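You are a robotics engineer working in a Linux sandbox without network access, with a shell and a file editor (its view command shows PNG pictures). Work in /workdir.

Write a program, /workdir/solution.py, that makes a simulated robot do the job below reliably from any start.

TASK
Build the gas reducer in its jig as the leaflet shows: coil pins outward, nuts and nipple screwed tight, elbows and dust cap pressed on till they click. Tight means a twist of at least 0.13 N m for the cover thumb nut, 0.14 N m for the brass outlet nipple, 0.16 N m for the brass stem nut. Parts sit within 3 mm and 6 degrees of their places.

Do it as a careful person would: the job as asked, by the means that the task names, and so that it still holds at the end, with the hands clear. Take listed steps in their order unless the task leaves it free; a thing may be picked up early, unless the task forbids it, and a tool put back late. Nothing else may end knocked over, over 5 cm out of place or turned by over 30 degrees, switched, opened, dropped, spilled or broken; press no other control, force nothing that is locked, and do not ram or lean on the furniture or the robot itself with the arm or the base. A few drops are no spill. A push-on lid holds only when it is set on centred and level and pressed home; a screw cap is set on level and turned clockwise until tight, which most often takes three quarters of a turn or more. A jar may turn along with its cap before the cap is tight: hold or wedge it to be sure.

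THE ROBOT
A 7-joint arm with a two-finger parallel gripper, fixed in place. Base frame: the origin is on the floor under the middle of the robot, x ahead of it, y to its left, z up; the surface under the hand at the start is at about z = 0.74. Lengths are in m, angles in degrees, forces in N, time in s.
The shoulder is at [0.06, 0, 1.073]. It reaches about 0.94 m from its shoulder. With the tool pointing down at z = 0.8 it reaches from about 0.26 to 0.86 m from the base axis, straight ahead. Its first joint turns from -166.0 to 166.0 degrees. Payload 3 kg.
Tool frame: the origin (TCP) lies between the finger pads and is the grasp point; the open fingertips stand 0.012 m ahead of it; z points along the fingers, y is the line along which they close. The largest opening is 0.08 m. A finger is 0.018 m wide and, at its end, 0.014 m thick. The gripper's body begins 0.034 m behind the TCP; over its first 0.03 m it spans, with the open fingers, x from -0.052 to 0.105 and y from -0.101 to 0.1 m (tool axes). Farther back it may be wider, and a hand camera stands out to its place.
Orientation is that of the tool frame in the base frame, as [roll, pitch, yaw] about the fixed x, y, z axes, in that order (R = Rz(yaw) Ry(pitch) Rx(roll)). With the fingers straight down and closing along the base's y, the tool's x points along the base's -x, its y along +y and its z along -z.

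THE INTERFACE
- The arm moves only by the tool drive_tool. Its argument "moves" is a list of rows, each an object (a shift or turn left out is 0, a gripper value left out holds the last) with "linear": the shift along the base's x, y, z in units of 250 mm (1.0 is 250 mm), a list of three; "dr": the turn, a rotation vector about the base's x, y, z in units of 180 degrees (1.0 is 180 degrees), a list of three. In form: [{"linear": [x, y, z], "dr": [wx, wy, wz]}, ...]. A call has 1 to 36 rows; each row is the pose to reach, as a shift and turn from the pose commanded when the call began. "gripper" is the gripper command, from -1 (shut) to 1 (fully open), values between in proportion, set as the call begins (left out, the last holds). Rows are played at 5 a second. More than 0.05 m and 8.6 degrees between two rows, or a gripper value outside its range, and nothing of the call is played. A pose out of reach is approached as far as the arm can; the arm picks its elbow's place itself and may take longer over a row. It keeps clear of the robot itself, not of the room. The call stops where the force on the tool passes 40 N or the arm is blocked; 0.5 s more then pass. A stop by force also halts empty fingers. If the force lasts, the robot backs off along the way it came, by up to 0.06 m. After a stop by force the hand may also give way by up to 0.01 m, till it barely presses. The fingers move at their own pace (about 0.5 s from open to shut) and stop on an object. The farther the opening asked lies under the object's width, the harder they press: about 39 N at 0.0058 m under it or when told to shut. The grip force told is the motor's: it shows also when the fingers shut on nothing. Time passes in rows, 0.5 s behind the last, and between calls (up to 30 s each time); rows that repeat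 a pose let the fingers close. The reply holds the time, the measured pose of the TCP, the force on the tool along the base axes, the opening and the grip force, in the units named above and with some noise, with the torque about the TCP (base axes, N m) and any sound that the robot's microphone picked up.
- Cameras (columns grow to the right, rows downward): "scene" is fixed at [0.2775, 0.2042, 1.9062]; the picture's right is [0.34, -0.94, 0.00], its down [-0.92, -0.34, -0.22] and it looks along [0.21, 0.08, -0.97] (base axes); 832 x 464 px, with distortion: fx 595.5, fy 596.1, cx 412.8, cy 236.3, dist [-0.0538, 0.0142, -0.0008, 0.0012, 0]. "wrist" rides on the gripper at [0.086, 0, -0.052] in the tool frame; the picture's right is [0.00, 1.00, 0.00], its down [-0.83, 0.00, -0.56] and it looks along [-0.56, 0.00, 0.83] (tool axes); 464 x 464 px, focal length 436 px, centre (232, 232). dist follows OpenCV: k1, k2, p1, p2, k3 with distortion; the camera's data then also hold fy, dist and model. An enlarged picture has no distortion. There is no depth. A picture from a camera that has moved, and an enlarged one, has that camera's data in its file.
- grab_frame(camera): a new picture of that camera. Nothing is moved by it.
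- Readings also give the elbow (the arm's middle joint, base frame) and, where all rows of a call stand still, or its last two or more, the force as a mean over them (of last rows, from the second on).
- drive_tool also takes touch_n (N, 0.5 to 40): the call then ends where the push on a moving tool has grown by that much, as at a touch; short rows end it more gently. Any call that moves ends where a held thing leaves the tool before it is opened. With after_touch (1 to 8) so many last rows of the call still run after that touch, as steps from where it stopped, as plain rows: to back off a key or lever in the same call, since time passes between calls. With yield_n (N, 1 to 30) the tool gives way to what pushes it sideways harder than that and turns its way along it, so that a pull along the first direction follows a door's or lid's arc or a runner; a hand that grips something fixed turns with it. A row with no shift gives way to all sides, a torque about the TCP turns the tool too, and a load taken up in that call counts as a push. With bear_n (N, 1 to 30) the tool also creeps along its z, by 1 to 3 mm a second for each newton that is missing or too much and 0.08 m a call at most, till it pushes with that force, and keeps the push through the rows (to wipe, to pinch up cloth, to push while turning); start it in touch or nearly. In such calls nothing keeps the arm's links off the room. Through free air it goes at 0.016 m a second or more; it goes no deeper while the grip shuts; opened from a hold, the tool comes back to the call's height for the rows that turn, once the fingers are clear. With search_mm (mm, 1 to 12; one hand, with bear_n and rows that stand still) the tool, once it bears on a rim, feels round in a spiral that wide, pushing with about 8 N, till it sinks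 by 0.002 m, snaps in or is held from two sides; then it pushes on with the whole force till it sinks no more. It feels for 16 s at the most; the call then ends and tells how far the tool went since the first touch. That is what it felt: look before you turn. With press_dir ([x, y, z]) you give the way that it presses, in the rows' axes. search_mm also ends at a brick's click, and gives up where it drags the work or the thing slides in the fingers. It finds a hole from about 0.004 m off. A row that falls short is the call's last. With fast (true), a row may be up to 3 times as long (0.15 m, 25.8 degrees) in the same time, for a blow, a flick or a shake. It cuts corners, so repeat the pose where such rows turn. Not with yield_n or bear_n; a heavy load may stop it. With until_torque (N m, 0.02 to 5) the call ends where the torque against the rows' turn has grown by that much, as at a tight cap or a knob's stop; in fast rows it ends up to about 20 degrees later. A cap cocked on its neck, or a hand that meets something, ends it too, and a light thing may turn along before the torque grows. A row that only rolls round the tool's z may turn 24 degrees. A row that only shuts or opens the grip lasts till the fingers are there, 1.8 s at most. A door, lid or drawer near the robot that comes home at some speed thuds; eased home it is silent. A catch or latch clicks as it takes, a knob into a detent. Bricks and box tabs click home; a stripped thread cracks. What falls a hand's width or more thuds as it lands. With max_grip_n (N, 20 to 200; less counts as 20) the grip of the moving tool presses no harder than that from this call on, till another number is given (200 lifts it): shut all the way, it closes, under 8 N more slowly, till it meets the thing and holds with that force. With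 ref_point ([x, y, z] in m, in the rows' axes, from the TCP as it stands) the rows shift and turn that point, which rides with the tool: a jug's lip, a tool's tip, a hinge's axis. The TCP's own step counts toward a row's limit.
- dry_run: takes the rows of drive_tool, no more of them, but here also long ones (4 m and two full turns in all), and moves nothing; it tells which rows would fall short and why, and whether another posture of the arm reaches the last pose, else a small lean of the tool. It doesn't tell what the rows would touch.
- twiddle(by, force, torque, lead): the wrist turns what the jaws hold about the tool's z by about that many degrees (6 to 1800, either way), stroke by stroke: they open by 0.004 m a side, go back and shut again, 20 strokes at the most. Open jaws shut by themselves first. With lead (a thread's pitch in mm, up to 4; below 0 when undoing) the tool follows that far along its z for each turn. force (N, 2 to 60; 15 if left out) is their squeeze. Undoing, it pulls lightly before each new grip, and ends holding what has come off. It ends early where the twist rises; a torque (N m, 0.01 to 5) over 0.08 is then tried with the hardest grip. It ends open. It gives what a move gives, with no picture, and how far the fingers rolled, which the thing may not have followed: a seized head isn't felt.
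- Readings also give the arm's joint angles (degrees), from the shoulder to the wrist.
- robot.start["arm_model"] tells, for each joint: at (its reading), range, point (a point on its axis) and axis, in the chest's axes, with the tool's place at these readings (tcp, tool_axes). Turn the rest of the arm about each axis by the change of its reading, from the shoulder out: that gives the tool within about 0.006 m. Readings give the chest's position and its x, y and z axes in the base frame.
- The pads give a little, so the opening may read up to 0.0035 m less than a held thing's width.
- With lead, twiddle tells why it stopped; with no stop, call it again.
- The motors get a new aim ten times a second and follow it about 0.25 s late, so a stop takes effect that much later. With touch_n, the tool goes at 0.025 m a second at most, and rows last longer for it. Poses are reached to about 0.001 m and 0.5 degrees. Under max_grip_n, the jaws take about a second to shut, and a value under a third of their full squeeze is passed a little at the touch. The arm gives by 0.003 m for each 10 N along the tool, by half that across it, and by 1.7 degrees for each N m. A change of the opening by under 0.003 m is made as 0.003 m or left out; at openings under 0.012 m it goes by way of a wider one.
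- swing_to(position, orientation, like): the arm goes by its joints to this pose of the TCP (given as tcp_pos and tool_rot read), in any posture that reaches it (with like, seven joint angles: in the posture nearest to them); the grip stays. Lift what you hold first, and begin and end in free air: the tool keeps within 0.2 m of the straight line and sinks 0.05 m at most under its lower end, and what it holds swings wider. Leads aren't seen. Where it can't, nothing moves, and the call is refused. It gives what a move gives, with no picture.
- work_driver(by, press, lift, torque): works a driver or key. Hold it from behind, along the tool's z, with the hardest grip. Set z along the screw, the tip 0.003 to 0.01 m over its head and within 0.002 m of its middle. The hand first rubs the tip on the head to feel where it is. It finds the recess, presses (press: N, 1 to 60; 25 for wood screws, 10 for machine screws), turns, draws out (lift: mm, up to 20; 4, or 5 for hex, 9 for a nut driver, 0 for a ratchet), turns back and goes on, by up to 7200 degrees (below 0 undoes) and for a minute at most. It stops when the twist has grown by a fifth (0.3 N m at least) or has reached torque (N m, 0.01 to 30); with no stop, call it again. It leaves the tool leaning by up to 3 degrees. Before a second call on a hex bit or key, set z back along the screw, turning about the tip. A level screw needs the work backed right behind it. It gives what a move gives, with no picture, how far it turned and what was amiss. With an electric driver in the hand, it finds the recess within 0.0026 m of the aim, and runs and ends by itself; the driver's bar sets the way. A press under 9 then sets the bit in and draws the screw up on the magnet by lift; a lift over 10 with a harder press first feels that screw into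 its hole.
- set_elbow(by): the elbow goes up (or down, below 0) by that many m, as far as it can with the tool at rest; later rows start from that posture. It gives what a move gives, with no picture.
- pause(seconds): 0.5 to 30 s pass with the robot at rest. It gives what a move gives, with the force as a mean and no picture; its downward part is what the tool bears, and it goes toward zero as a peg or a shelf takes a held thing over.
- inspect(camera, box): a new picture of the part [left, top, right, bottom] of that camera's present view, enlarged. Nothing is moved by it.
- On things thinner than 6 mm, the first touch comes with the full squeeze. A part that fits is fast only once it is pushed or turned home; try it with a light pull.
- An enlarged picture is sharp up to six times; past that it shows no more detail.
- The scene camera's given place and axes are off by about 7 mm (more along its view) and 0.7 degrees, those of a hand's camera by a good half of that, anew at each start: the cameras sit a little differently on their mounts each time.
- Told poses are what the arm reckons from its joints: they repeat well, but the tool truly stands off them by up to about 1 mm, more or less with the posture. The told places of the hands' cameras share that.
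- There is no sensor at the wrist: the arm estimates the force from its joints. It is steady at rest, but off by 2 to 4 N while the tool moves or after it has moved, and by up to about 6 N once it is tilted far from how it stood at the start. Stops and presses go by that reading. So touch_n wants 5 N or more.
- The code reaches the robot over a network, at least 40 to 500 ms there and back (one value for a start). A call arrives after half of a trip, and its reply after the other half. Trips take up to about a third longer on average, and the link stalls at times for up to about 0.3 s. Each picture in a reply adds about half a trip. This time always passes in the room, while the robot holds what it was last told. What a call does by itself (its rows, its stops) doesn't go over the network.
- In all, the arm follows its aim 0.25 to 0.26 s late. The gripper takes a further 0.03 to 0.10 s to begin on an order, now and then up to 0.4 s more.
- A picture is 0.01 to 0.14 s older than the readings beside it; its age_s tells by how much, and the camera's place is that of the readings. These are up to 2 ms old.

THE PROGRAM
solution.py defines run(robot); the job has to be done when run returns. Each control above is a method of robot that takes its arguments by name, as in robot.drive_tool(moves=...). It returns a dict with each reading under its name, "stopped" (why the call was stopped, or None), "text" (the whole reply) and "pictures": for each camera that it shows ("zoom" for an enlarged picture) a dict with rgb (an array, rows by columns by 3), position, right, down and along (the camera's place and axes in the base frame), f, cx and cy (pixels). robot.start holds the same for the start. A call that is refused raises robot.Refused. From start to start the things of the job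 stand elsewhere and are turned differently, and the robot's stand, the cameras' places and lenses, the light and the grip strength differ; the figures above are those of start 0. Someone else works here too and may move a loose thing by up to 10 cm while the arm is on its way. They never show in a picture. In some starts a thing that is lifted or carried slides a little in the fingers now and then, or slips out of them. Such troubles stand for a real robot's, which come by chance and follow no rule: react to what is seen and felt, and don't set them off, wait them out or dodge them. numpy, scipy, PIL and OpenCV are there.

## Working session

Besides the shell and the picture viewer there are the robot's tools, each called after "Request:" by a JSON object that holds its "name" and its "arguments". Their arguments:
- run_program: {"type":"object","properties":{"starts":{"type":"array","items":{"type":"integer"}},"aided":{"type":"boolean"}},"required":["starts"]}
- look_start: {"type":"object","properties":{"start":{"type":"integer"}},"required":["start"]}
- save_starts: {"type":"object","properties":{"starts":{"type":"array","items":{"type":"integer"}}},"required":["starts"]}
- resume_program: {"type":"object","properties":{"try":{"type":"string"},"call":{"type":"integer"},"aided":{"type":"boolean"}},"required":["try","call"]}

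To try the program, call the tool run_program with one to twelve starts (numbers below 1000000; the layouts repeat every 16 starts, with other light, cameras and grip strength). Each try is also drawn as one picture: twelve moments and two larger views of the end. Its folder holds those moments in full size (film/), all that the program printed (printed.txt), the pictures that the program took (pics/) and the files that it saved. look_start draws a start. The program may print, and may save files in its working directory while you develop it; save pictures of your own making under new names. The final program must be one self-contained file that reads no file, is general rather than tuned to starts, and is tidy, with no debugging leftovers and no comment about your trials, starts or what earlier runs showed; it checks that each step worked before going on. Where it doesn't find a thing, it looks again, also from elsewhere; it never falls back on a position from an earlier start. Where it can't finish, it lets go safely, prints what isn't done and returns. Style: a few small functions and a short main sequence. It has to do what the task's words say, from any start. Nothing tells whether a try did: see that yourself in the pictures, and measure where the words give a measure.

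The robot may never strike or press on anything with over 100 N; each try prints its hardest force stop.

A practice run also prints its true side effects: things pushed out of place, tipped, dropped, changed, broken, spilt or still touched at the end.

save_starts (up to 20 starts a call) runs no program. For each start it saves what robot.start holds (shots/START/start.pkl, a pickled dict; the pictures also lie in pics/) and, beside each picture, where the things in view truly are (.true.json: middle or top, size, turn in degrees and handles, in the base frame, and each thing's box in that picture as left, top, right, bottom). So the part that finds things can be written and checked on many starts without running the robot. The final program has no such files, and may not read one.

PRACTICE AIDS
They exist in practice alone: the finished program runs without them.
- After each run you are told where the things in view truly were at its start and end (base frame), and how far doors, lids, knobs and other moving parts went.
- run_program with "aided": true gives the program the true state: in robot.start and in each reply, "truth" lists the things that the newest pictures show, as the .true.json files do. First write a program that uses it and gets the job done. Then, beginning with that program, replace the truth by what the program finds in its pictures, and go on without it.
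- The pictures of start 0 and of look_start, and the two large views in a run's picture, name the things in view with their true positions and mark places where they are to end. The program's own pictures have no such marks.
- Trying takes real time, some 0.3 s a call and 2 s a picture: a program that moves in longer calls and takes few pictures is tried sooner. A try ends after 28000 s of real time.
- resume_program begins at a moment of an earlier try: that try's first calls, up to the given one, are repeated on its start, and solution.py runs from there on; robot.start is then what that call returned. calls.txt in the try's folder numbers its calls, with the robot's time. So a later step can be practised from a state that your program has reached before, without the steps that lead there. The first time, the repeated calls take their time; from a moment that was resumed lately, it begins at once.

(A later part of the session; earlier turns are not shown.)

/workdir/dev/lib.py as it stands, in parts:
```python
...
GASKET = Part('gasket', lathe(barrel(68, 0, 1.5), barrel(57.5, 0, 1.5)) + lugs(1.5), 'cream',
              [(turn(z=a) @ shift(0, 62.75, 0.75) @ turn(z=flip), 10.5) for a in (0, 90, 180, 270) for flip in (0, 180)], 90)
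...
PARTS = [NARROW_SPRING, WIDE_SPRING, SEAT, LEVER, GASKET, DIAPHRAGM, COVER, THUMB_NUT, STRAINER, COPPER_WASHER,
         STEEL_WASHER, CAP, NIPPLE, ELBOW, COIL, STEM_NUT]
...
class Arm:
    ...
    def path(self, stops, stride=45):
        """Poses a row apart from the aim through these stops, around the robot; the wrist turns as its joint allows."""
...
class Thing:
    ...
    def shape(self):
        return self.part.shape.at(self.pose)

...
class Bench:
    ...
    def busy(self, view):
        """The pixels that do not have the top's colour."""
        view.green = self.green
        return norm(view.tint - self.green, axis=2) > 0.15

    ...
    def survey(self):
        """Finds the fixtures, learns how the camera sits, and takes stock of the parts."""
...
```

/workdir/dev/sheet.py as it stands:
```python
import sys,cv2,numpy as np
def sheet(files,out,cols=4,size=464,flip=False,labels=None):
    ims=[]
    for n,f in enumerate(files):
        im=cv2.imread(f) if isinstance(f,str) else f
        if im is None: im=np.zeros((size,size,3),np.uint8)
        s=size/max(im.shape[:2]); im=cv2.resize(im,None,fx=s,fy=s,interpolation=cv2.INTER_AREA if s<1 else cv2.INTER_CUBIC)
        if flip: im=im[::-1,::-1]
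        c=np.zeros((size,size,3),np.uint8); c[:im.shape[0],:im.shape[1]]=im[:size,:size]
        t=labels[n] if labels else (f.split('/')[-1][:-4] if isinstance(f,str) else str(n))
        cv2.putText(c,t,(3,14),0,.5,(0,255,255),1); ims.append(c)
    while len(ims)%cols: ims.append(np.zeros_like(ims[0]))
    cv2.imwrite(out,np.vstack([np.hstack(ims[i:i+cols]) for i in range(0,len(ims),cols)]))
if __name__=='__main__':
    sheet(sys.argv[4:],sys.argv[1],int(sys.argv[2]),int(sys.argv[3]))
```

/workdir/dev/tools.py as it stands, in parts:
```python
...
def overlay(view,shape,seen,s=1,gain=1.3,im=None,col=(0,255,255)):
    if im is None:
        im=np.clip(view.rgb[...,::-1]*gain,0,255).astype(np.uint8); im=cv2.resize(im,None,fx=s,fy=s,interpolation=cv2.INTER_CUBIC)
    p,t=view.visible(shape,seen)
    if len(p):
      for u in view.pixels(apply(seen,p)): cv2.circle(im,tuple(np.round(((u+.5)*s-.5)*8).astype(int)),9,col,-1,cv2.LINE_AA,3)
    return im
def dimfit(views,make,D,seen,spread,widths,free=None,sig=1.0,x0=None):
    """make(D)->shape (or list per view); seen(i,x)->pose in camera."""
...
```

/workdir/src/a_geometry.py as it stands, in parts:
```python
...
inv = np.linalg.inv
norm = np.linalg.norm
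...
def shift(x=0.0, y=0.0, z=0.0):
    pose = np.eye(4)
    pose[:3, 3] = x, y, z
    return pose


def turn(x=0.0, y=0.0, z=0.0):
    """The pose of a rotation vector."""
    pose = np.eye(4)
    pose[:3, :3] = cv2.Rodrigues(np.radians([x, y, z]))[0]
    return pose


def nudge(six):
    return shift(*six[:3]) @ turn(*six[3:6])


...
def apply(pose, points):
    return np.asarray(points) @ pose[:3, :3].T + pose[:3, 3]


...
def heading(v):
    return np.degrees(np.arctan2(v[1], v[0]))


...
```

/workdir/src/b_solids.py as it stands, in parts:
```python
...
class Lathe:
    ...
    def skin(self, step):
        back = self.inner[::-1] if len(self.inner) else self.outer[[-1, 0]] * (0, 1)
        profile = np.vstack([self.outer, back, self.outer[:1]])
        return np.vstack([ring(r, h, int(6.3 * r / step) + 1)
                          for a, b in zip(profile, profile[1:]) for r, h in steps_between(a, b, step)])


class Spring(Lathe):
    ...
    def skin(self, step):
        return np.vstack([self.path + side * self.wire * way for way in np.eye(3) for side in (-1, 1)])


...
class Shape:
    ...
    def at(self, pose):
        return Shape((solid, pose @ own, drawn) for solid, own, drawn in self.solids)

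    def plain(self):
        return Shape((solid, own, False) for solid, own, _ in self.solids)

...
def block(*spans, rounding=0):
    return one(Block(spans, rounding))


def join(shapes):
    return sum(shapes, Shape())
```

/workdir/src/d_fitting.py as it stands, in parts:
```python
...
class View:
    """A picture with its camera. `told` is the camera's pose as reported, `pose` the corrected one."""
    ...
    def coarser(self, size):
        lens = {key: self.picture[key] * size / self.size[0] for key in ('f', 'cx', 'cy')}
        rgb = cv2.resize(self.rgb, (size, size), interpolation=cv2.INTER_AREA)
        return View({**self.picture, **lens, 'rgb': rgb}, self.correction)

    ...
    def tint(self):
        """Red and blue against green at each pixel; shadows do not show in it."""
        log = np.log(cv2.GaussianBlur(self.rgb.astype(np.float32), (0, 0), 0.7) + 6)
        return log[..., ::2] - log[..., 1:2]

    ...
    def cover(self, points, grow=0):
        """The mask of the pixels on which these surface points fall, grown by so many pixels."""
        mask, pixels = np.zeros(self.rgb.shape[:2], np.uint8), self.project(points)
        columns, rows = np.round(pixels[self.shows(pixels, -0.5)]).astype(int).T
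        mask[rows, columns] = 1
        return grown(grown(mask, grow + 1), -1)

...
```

```bash
cd /workdir; cat runs/015_start5/log.txt
```

```text
   m1 d [ 0.41 -1.12  0.01] [-0.   -0.   -1.16] match 0.12
   m2 d [ 0.12 -0.   -0.39] [ 0.   -0.    0.97] match 0.44
calib [-1.71 -2.86 -0.56 -0.01 -0.05 -0.02  1.29 -0.09 -1.68  0.39  0.1   0.12] 0.468118953058466
   m3 d [ 0.43 -0.42  0.06] [ 0.   -0.    0.98] match 0.55
   m4 d [ 0.23 -0.08 -0.03] [ 0.   -0.    0.92] match 0.47
 rec m5 [667. 398.] 29 ('elbow', 0.27, 'tilt', 90) 3.4
 rec m6 [556. 501.] 11 ('narrow spring', 0.34, 'tilt', 0) 2.6
 rec m7 [185. 434.] 87 ('gasket', 0.49, 'tilt', 0) 2.3
 rec m8 [186. 433.] 55 ('nipple', 0.17, 'tilt', 92) 2.8
 rec m9 [172. 449.] 50 None 1.6
 rec m10 [283. 319.] 34 ('nipple', 0.38, 'tilt', 92) 1.5
 rec m11 [184. 390.] 20 ('strainer', 0.24, 'tilt', 90) 1.4
 rec m12 [228. 429.] 20 ('strainer', 0.23, 'tilt', 90) 1.4
 rec m13 [327. 251.] 12 ('thumb nut', 0.43, 'tilt', 0) 2.4
 rec m14 [157. 366.] 9 None 2.1
 rec m15 [258. 455.] 9 None 0.2
 rec m16 [115. 410.] 9 None 0.2
 rec m17 [217. 500.] 9 None 0.2
 rec m18 [340. 601.] 84 ('diaphragm', 0.69, 'tilt', 0) 0.9
 rec m19 [215. 500.] 10 ('valve seat', 0.17, 'tilt', 90) 2.2
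 rec m20 [256. 454.] 9 None 0.2
 rec m21 [160. 672.] 84 ('cover', 0.55, 'tilt', 0) 1.1
 rec m22 [172. 451.] 48 None 1.4
 rec m23 [157. 365.] 10 None 2.3
 rec m24 [116. 411.] 9 None 2.3
 rec m25 [440. 137.] 42 ('lever', 0.54, 'tilt', 0) 1.6
 rec m26 [474.  54.] 22 ('dust cap', 0.43, 'tilt', 0) 1.7
 rec m27 [586. 134.] 12 ('thumb nut', 0.22, 'tilt', 180) 3.2
 rec m28 [740. 258.] 29 ('elbow', 0.26, 'tilt', 90) 4.9
 rec m29 [619.  71.] 13 ('thumb nut', 0.4, 'tilt', 0) 3.0
 rec m30 [723. 358.] 14 ('wide spring', 0.39, 'tilt', 0) 3.2
 rec m31 [800. 268.] 12 ('valve seat', 0.65, 'tilt', 0) 2.6
 rec m32 [561.  42.] 34 ('coil', 0.73, 'tilt', 0) 2.8
 rec m33 [771. -42.] 15 ('stem nut', 0.71, 'tilt', 0) 1.9
 rec m34 [714.  47.] 12 ('strainer', 0.56, 'tilt', 0) 2.5
 rec m35 [519. -17.] 5 None 0.1
 rec m36 [473.  55.] 8 None 0.1
[('coil', 0.73), ('copper washer', 1.0), ('cover', 0.55), ('diaphragm', 0.69), ('dust cap', 0.43), ('elbow', 0.26), ('elbow', 0.27), ('gasket', 0.49), ('lever', 0.54), ('narrow spring', 0.34), ('nipple', 0.17), ('nipple', 0.38), ('steel washer', 1.0), ('stem nut', 0.71), ('strainer', 0.23), ('strainer', 0.24), ('strainer', 0.56), ('thumb nut', 0.22), ('thumb nut', 0.4), ('thumb nut', 0.43), ('valve seat', 0.17), ('valve seat', 0.65), ('wide spring', 0.39)]
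END real 238 cpu 93 robot 194.7
```

```bash
cd /workdir && python dev/sheet.py pics/a.png 6 270 $(for i in 005 006 007 008 010 011 013 018 021 025 026 027 028 029 030 031 032 033; do echo runs/015_start5/m$i.jpg; done); awk '{print $1,$2,$4}' runs/015_start5/calls.txt | tr '\n' ';' | cut -c1-1500
```

```text
1 0.1 grab_frame;2 0.4 grab_frame;3 4.4 drive_tool;4 4.5 grab_frame;5 7.0 drive_tool;6 7.1 grab_frame;7 9.9 drive_tool;8 10.1 grab_frame;9 12.9 drive_tool;10 13.1 grab_frame;11 15.5 drive_tool;12 15.6 grab_frame;13 18.2 drive_tool;14 18.4 grab_frame;15 20.8 drive_tool;16 21.0 grab_frame;17 23.8 drive_tool;18 24.0 grab_frame;19 28.8 drive_tool;20 31.5 drive_tool;21 31.6 grab_frame;22 34.0 drive_tool;23 34.2 grab_frame;24 36.8 drive_tool;25 37.0 grab_frame;26 51.3 drive_tool;27 51.5 grab_frame;28 56.0 drive_tool;29 56.1 grab_frame;30 61.0 drive_tool;31 61.9 drive_tool;32 62.0 grab_frame;33 66.9 drive_tool;34 67.8 drive_tool;35 68.0 grab_frame;36 91.7 drive_tool;37 93.8 drive_tool;38 93.9 grab_frame;39 94.3 inspect;40 98.0 inspect;41 103.4 drive_tool;42 103.6 grab_frame;43 103.9 inspect;44 106.5 inspect;45 109.5 inspect;46 111.3 inspect;47 113.1 inspect;48 114.7 inspect;49 116.3 inspect;50 119.0 inspect;51 121.3 inspect;52 121.7 inspect;53 122.2 inspect;54 124.8 drive_tool;55 125.0 grab_frame;56 125.4 inspect;57 126.5 inspect;58 129.0 inspect;59 131.9 drive_tool;60 132.1 grab_frame;61 132.4 inspect;62 136.0 drive_tool;63 136.2 grab_frame;64 136.5 inspect;65 138.2 inspect;66 140.7 inspect;67 145.9 drive_tool;68 146.1 grab_frame;69 151.1 drive_tool;70 152.3 drive_tool;71 152.5 grab_frame;72 152.9 inspect;73 154.8 inspect;74 156.8 inspect;75 162.4 drive_tool;76 162.6 grab_frame;77 163.0 inspect;78 168.1 inspect;79 171.4 inspect;80 174.8 inspect;81 180.1 drive_tool;82 180.3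 grab_fra
```

View /workdir/pics/a.png

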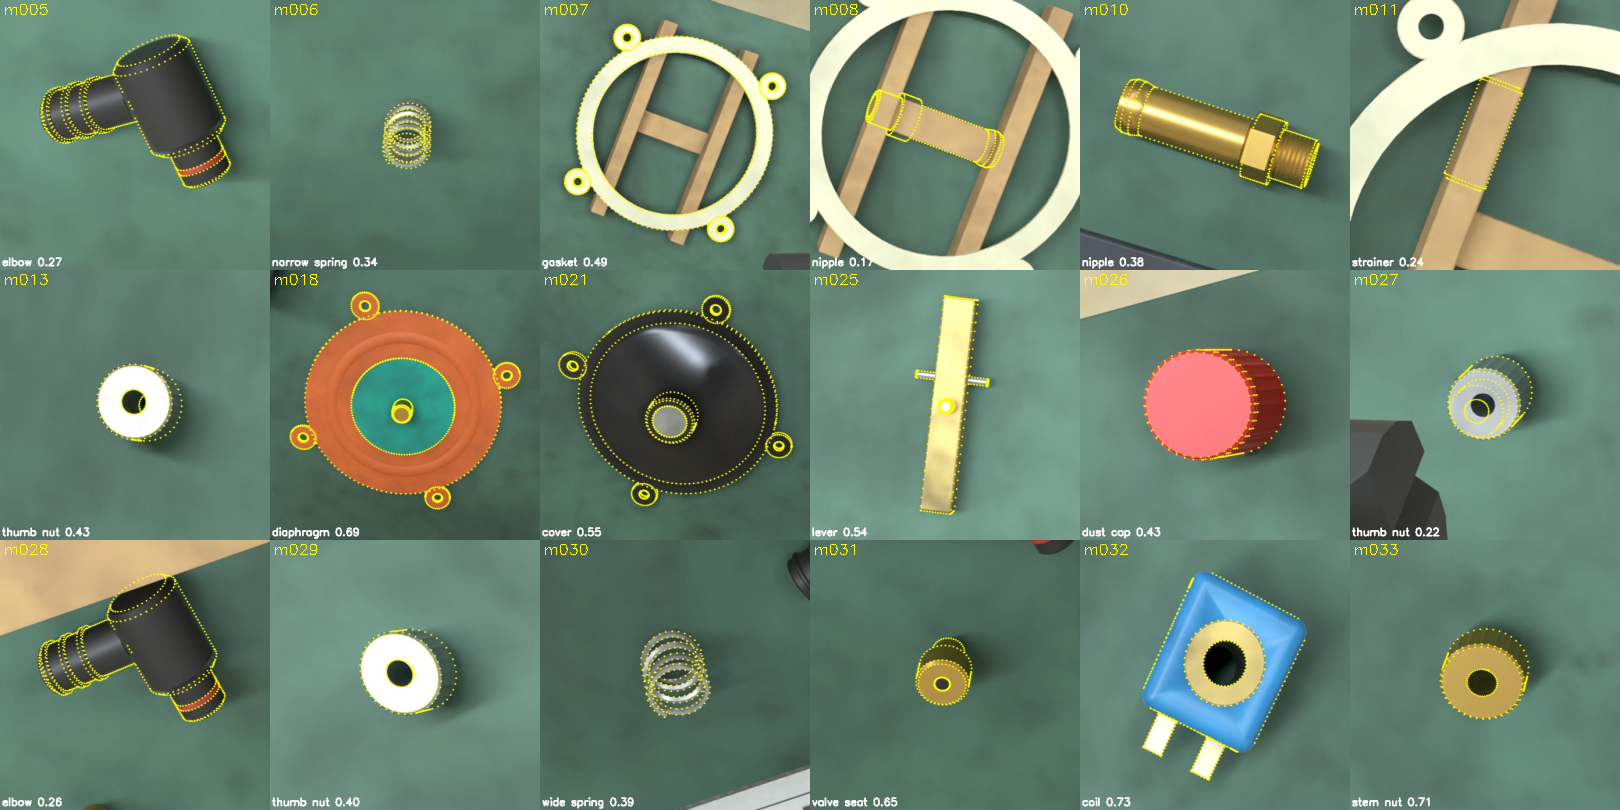

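```bash
cd /workdir && cat > /tmp/q.py <<'E'
import sys,pickle,time; sys.path.insert(0,'/workdir/dev')
from tools import *
np.set_printoptions(precision=2,suppress=True)
d=pickle.load(open('runs/015_start5/survey.pkl','rb')); S=d['state']; R=d['recs']
g=R[2]['got'][1].copy(); print(heading(g[:3,0]),g[:3,3],S['level'])
V=[View(R[i]['pic'],S['corr']) for i in (2,3,17)]
for a in (0,90):
  P=shift(*g[:2,3],S['level'])@turn(z=heading(g[:3,0])+a)
  make=lambda D: join(block((-D['L'],D['L']),(s*D['c']-D['w'],s*D['c']+D['w']),(0,D['h'])) for s in(-1,1))+block((-D['b'],D['b']),(-D['c'],D['c']),(0,D['k']))+GASKET.shape.at(inv(P)@g).plain()
  x,D=dimfit(V,make,dict(L=73,c=29,w=4,h=12,b=8,k=6),lambda i,x:inv(V[i].pose)@P@nudge([x[0],x[1],0,0,0,x[2]]),(1,1,1),(3,2,1.5,1,.6,.4,.3),sig=3)
  sheet([overlay(v,make(D),inv(v.pose)@P@nudge([x[0],x[1],0,0,0,x[2]])) for v in V],f'pics/a{a}.png',3,464)
for r in R:
    if r['got']:
        v=View(r['pic'],S['corr']).coarser(112); part=next(p for p in PARTS if p.name==r['got'][0]); m=v.cover(apply(r['got'][1],part.shape.skin(.4))); t=v.tint[m]-r['green']; busy=norm(t,axis=1)>.15
        print(part.name,np.median(t[busy],0),np.std(t[busy],0),round(busy.mean(),2))
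E
python /tmp/q.py; python dev/sheet.py pics/a.png 1 1000 pics/a0.png pics/a90.png; python -c "
import cv2,numpy as np; cv2.imwrite('pics/a.png',np.vstack([cv2.imread('pics/a0.png'),cv2.imread('pics/a90.png')])[::2,::2])"
```

```text
43.549321677846415 [186.39 432.26 750.95] 739.0560670541807
match [0.83 0.85 0.75] x [-0.03  0.01 -2.  ]
L=71.82, c=29.95, w=4.86, h=11.76?, b=7.90, k=5.13?
match [0.07 0.02 0.07] x [-0.12 -0.62 -0.57]
L=61.02?, c=30.81?, w=3.10?, h=12.14?, b=15.26?, k=5.39?
elbow [0.28 0.09] [0.12 0.04] 0.85
narrow spring [0.23 0.11] [0.03 0.03] 0.89
gasket [ 0.26 -0.02] [0.03 0.01] 0.98
nipple [ 0.43 -0.19] [0.06 0.03] 0.96
nipple [ 0.43 -0.47] [0.1  0.11] 0.97
strainer [ 0.43 -0.19] [0.05 0.03] 0.99
strainer [ 0.44 -0.18] [0.05 0.03] 1.0
thumb nut [0.23 0.16] [0.02 0.03] 0.8
diaphragm [ 0.87 -0.34] [0.65 0.17] 0.99
valve seat [ 0.43 -0.17] [0.08 0.07] 0.69
cover [0.27 0.09] [0.03 0.04] 0.94
lever [ 0.36 -0.27] [0.05 0.09] 0.98
dust cap [0.94 0.12] [0.2 0.1] 1.0
thumb nut [0.24 0.12] [0.02 0.02] 0.72
elbow [0.28 0.08] [0.11 0.06] 0.89
thumb nut [0.26 0.12] [0.04 0.01] 0.75
wide spring [0.22 0.08] [0.03 0.03] 0.86
valve seat [ 0.42 -0.52] [0.11 0.15] 0.98
coil [-0.22  0.38] [0.31 0.27] 0.93
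stem nut [ 0.44 -0.48] [0.1 0.1] 0.99
strainer [ 0.39 -0.38] [0.06 0.08] 0.99
```

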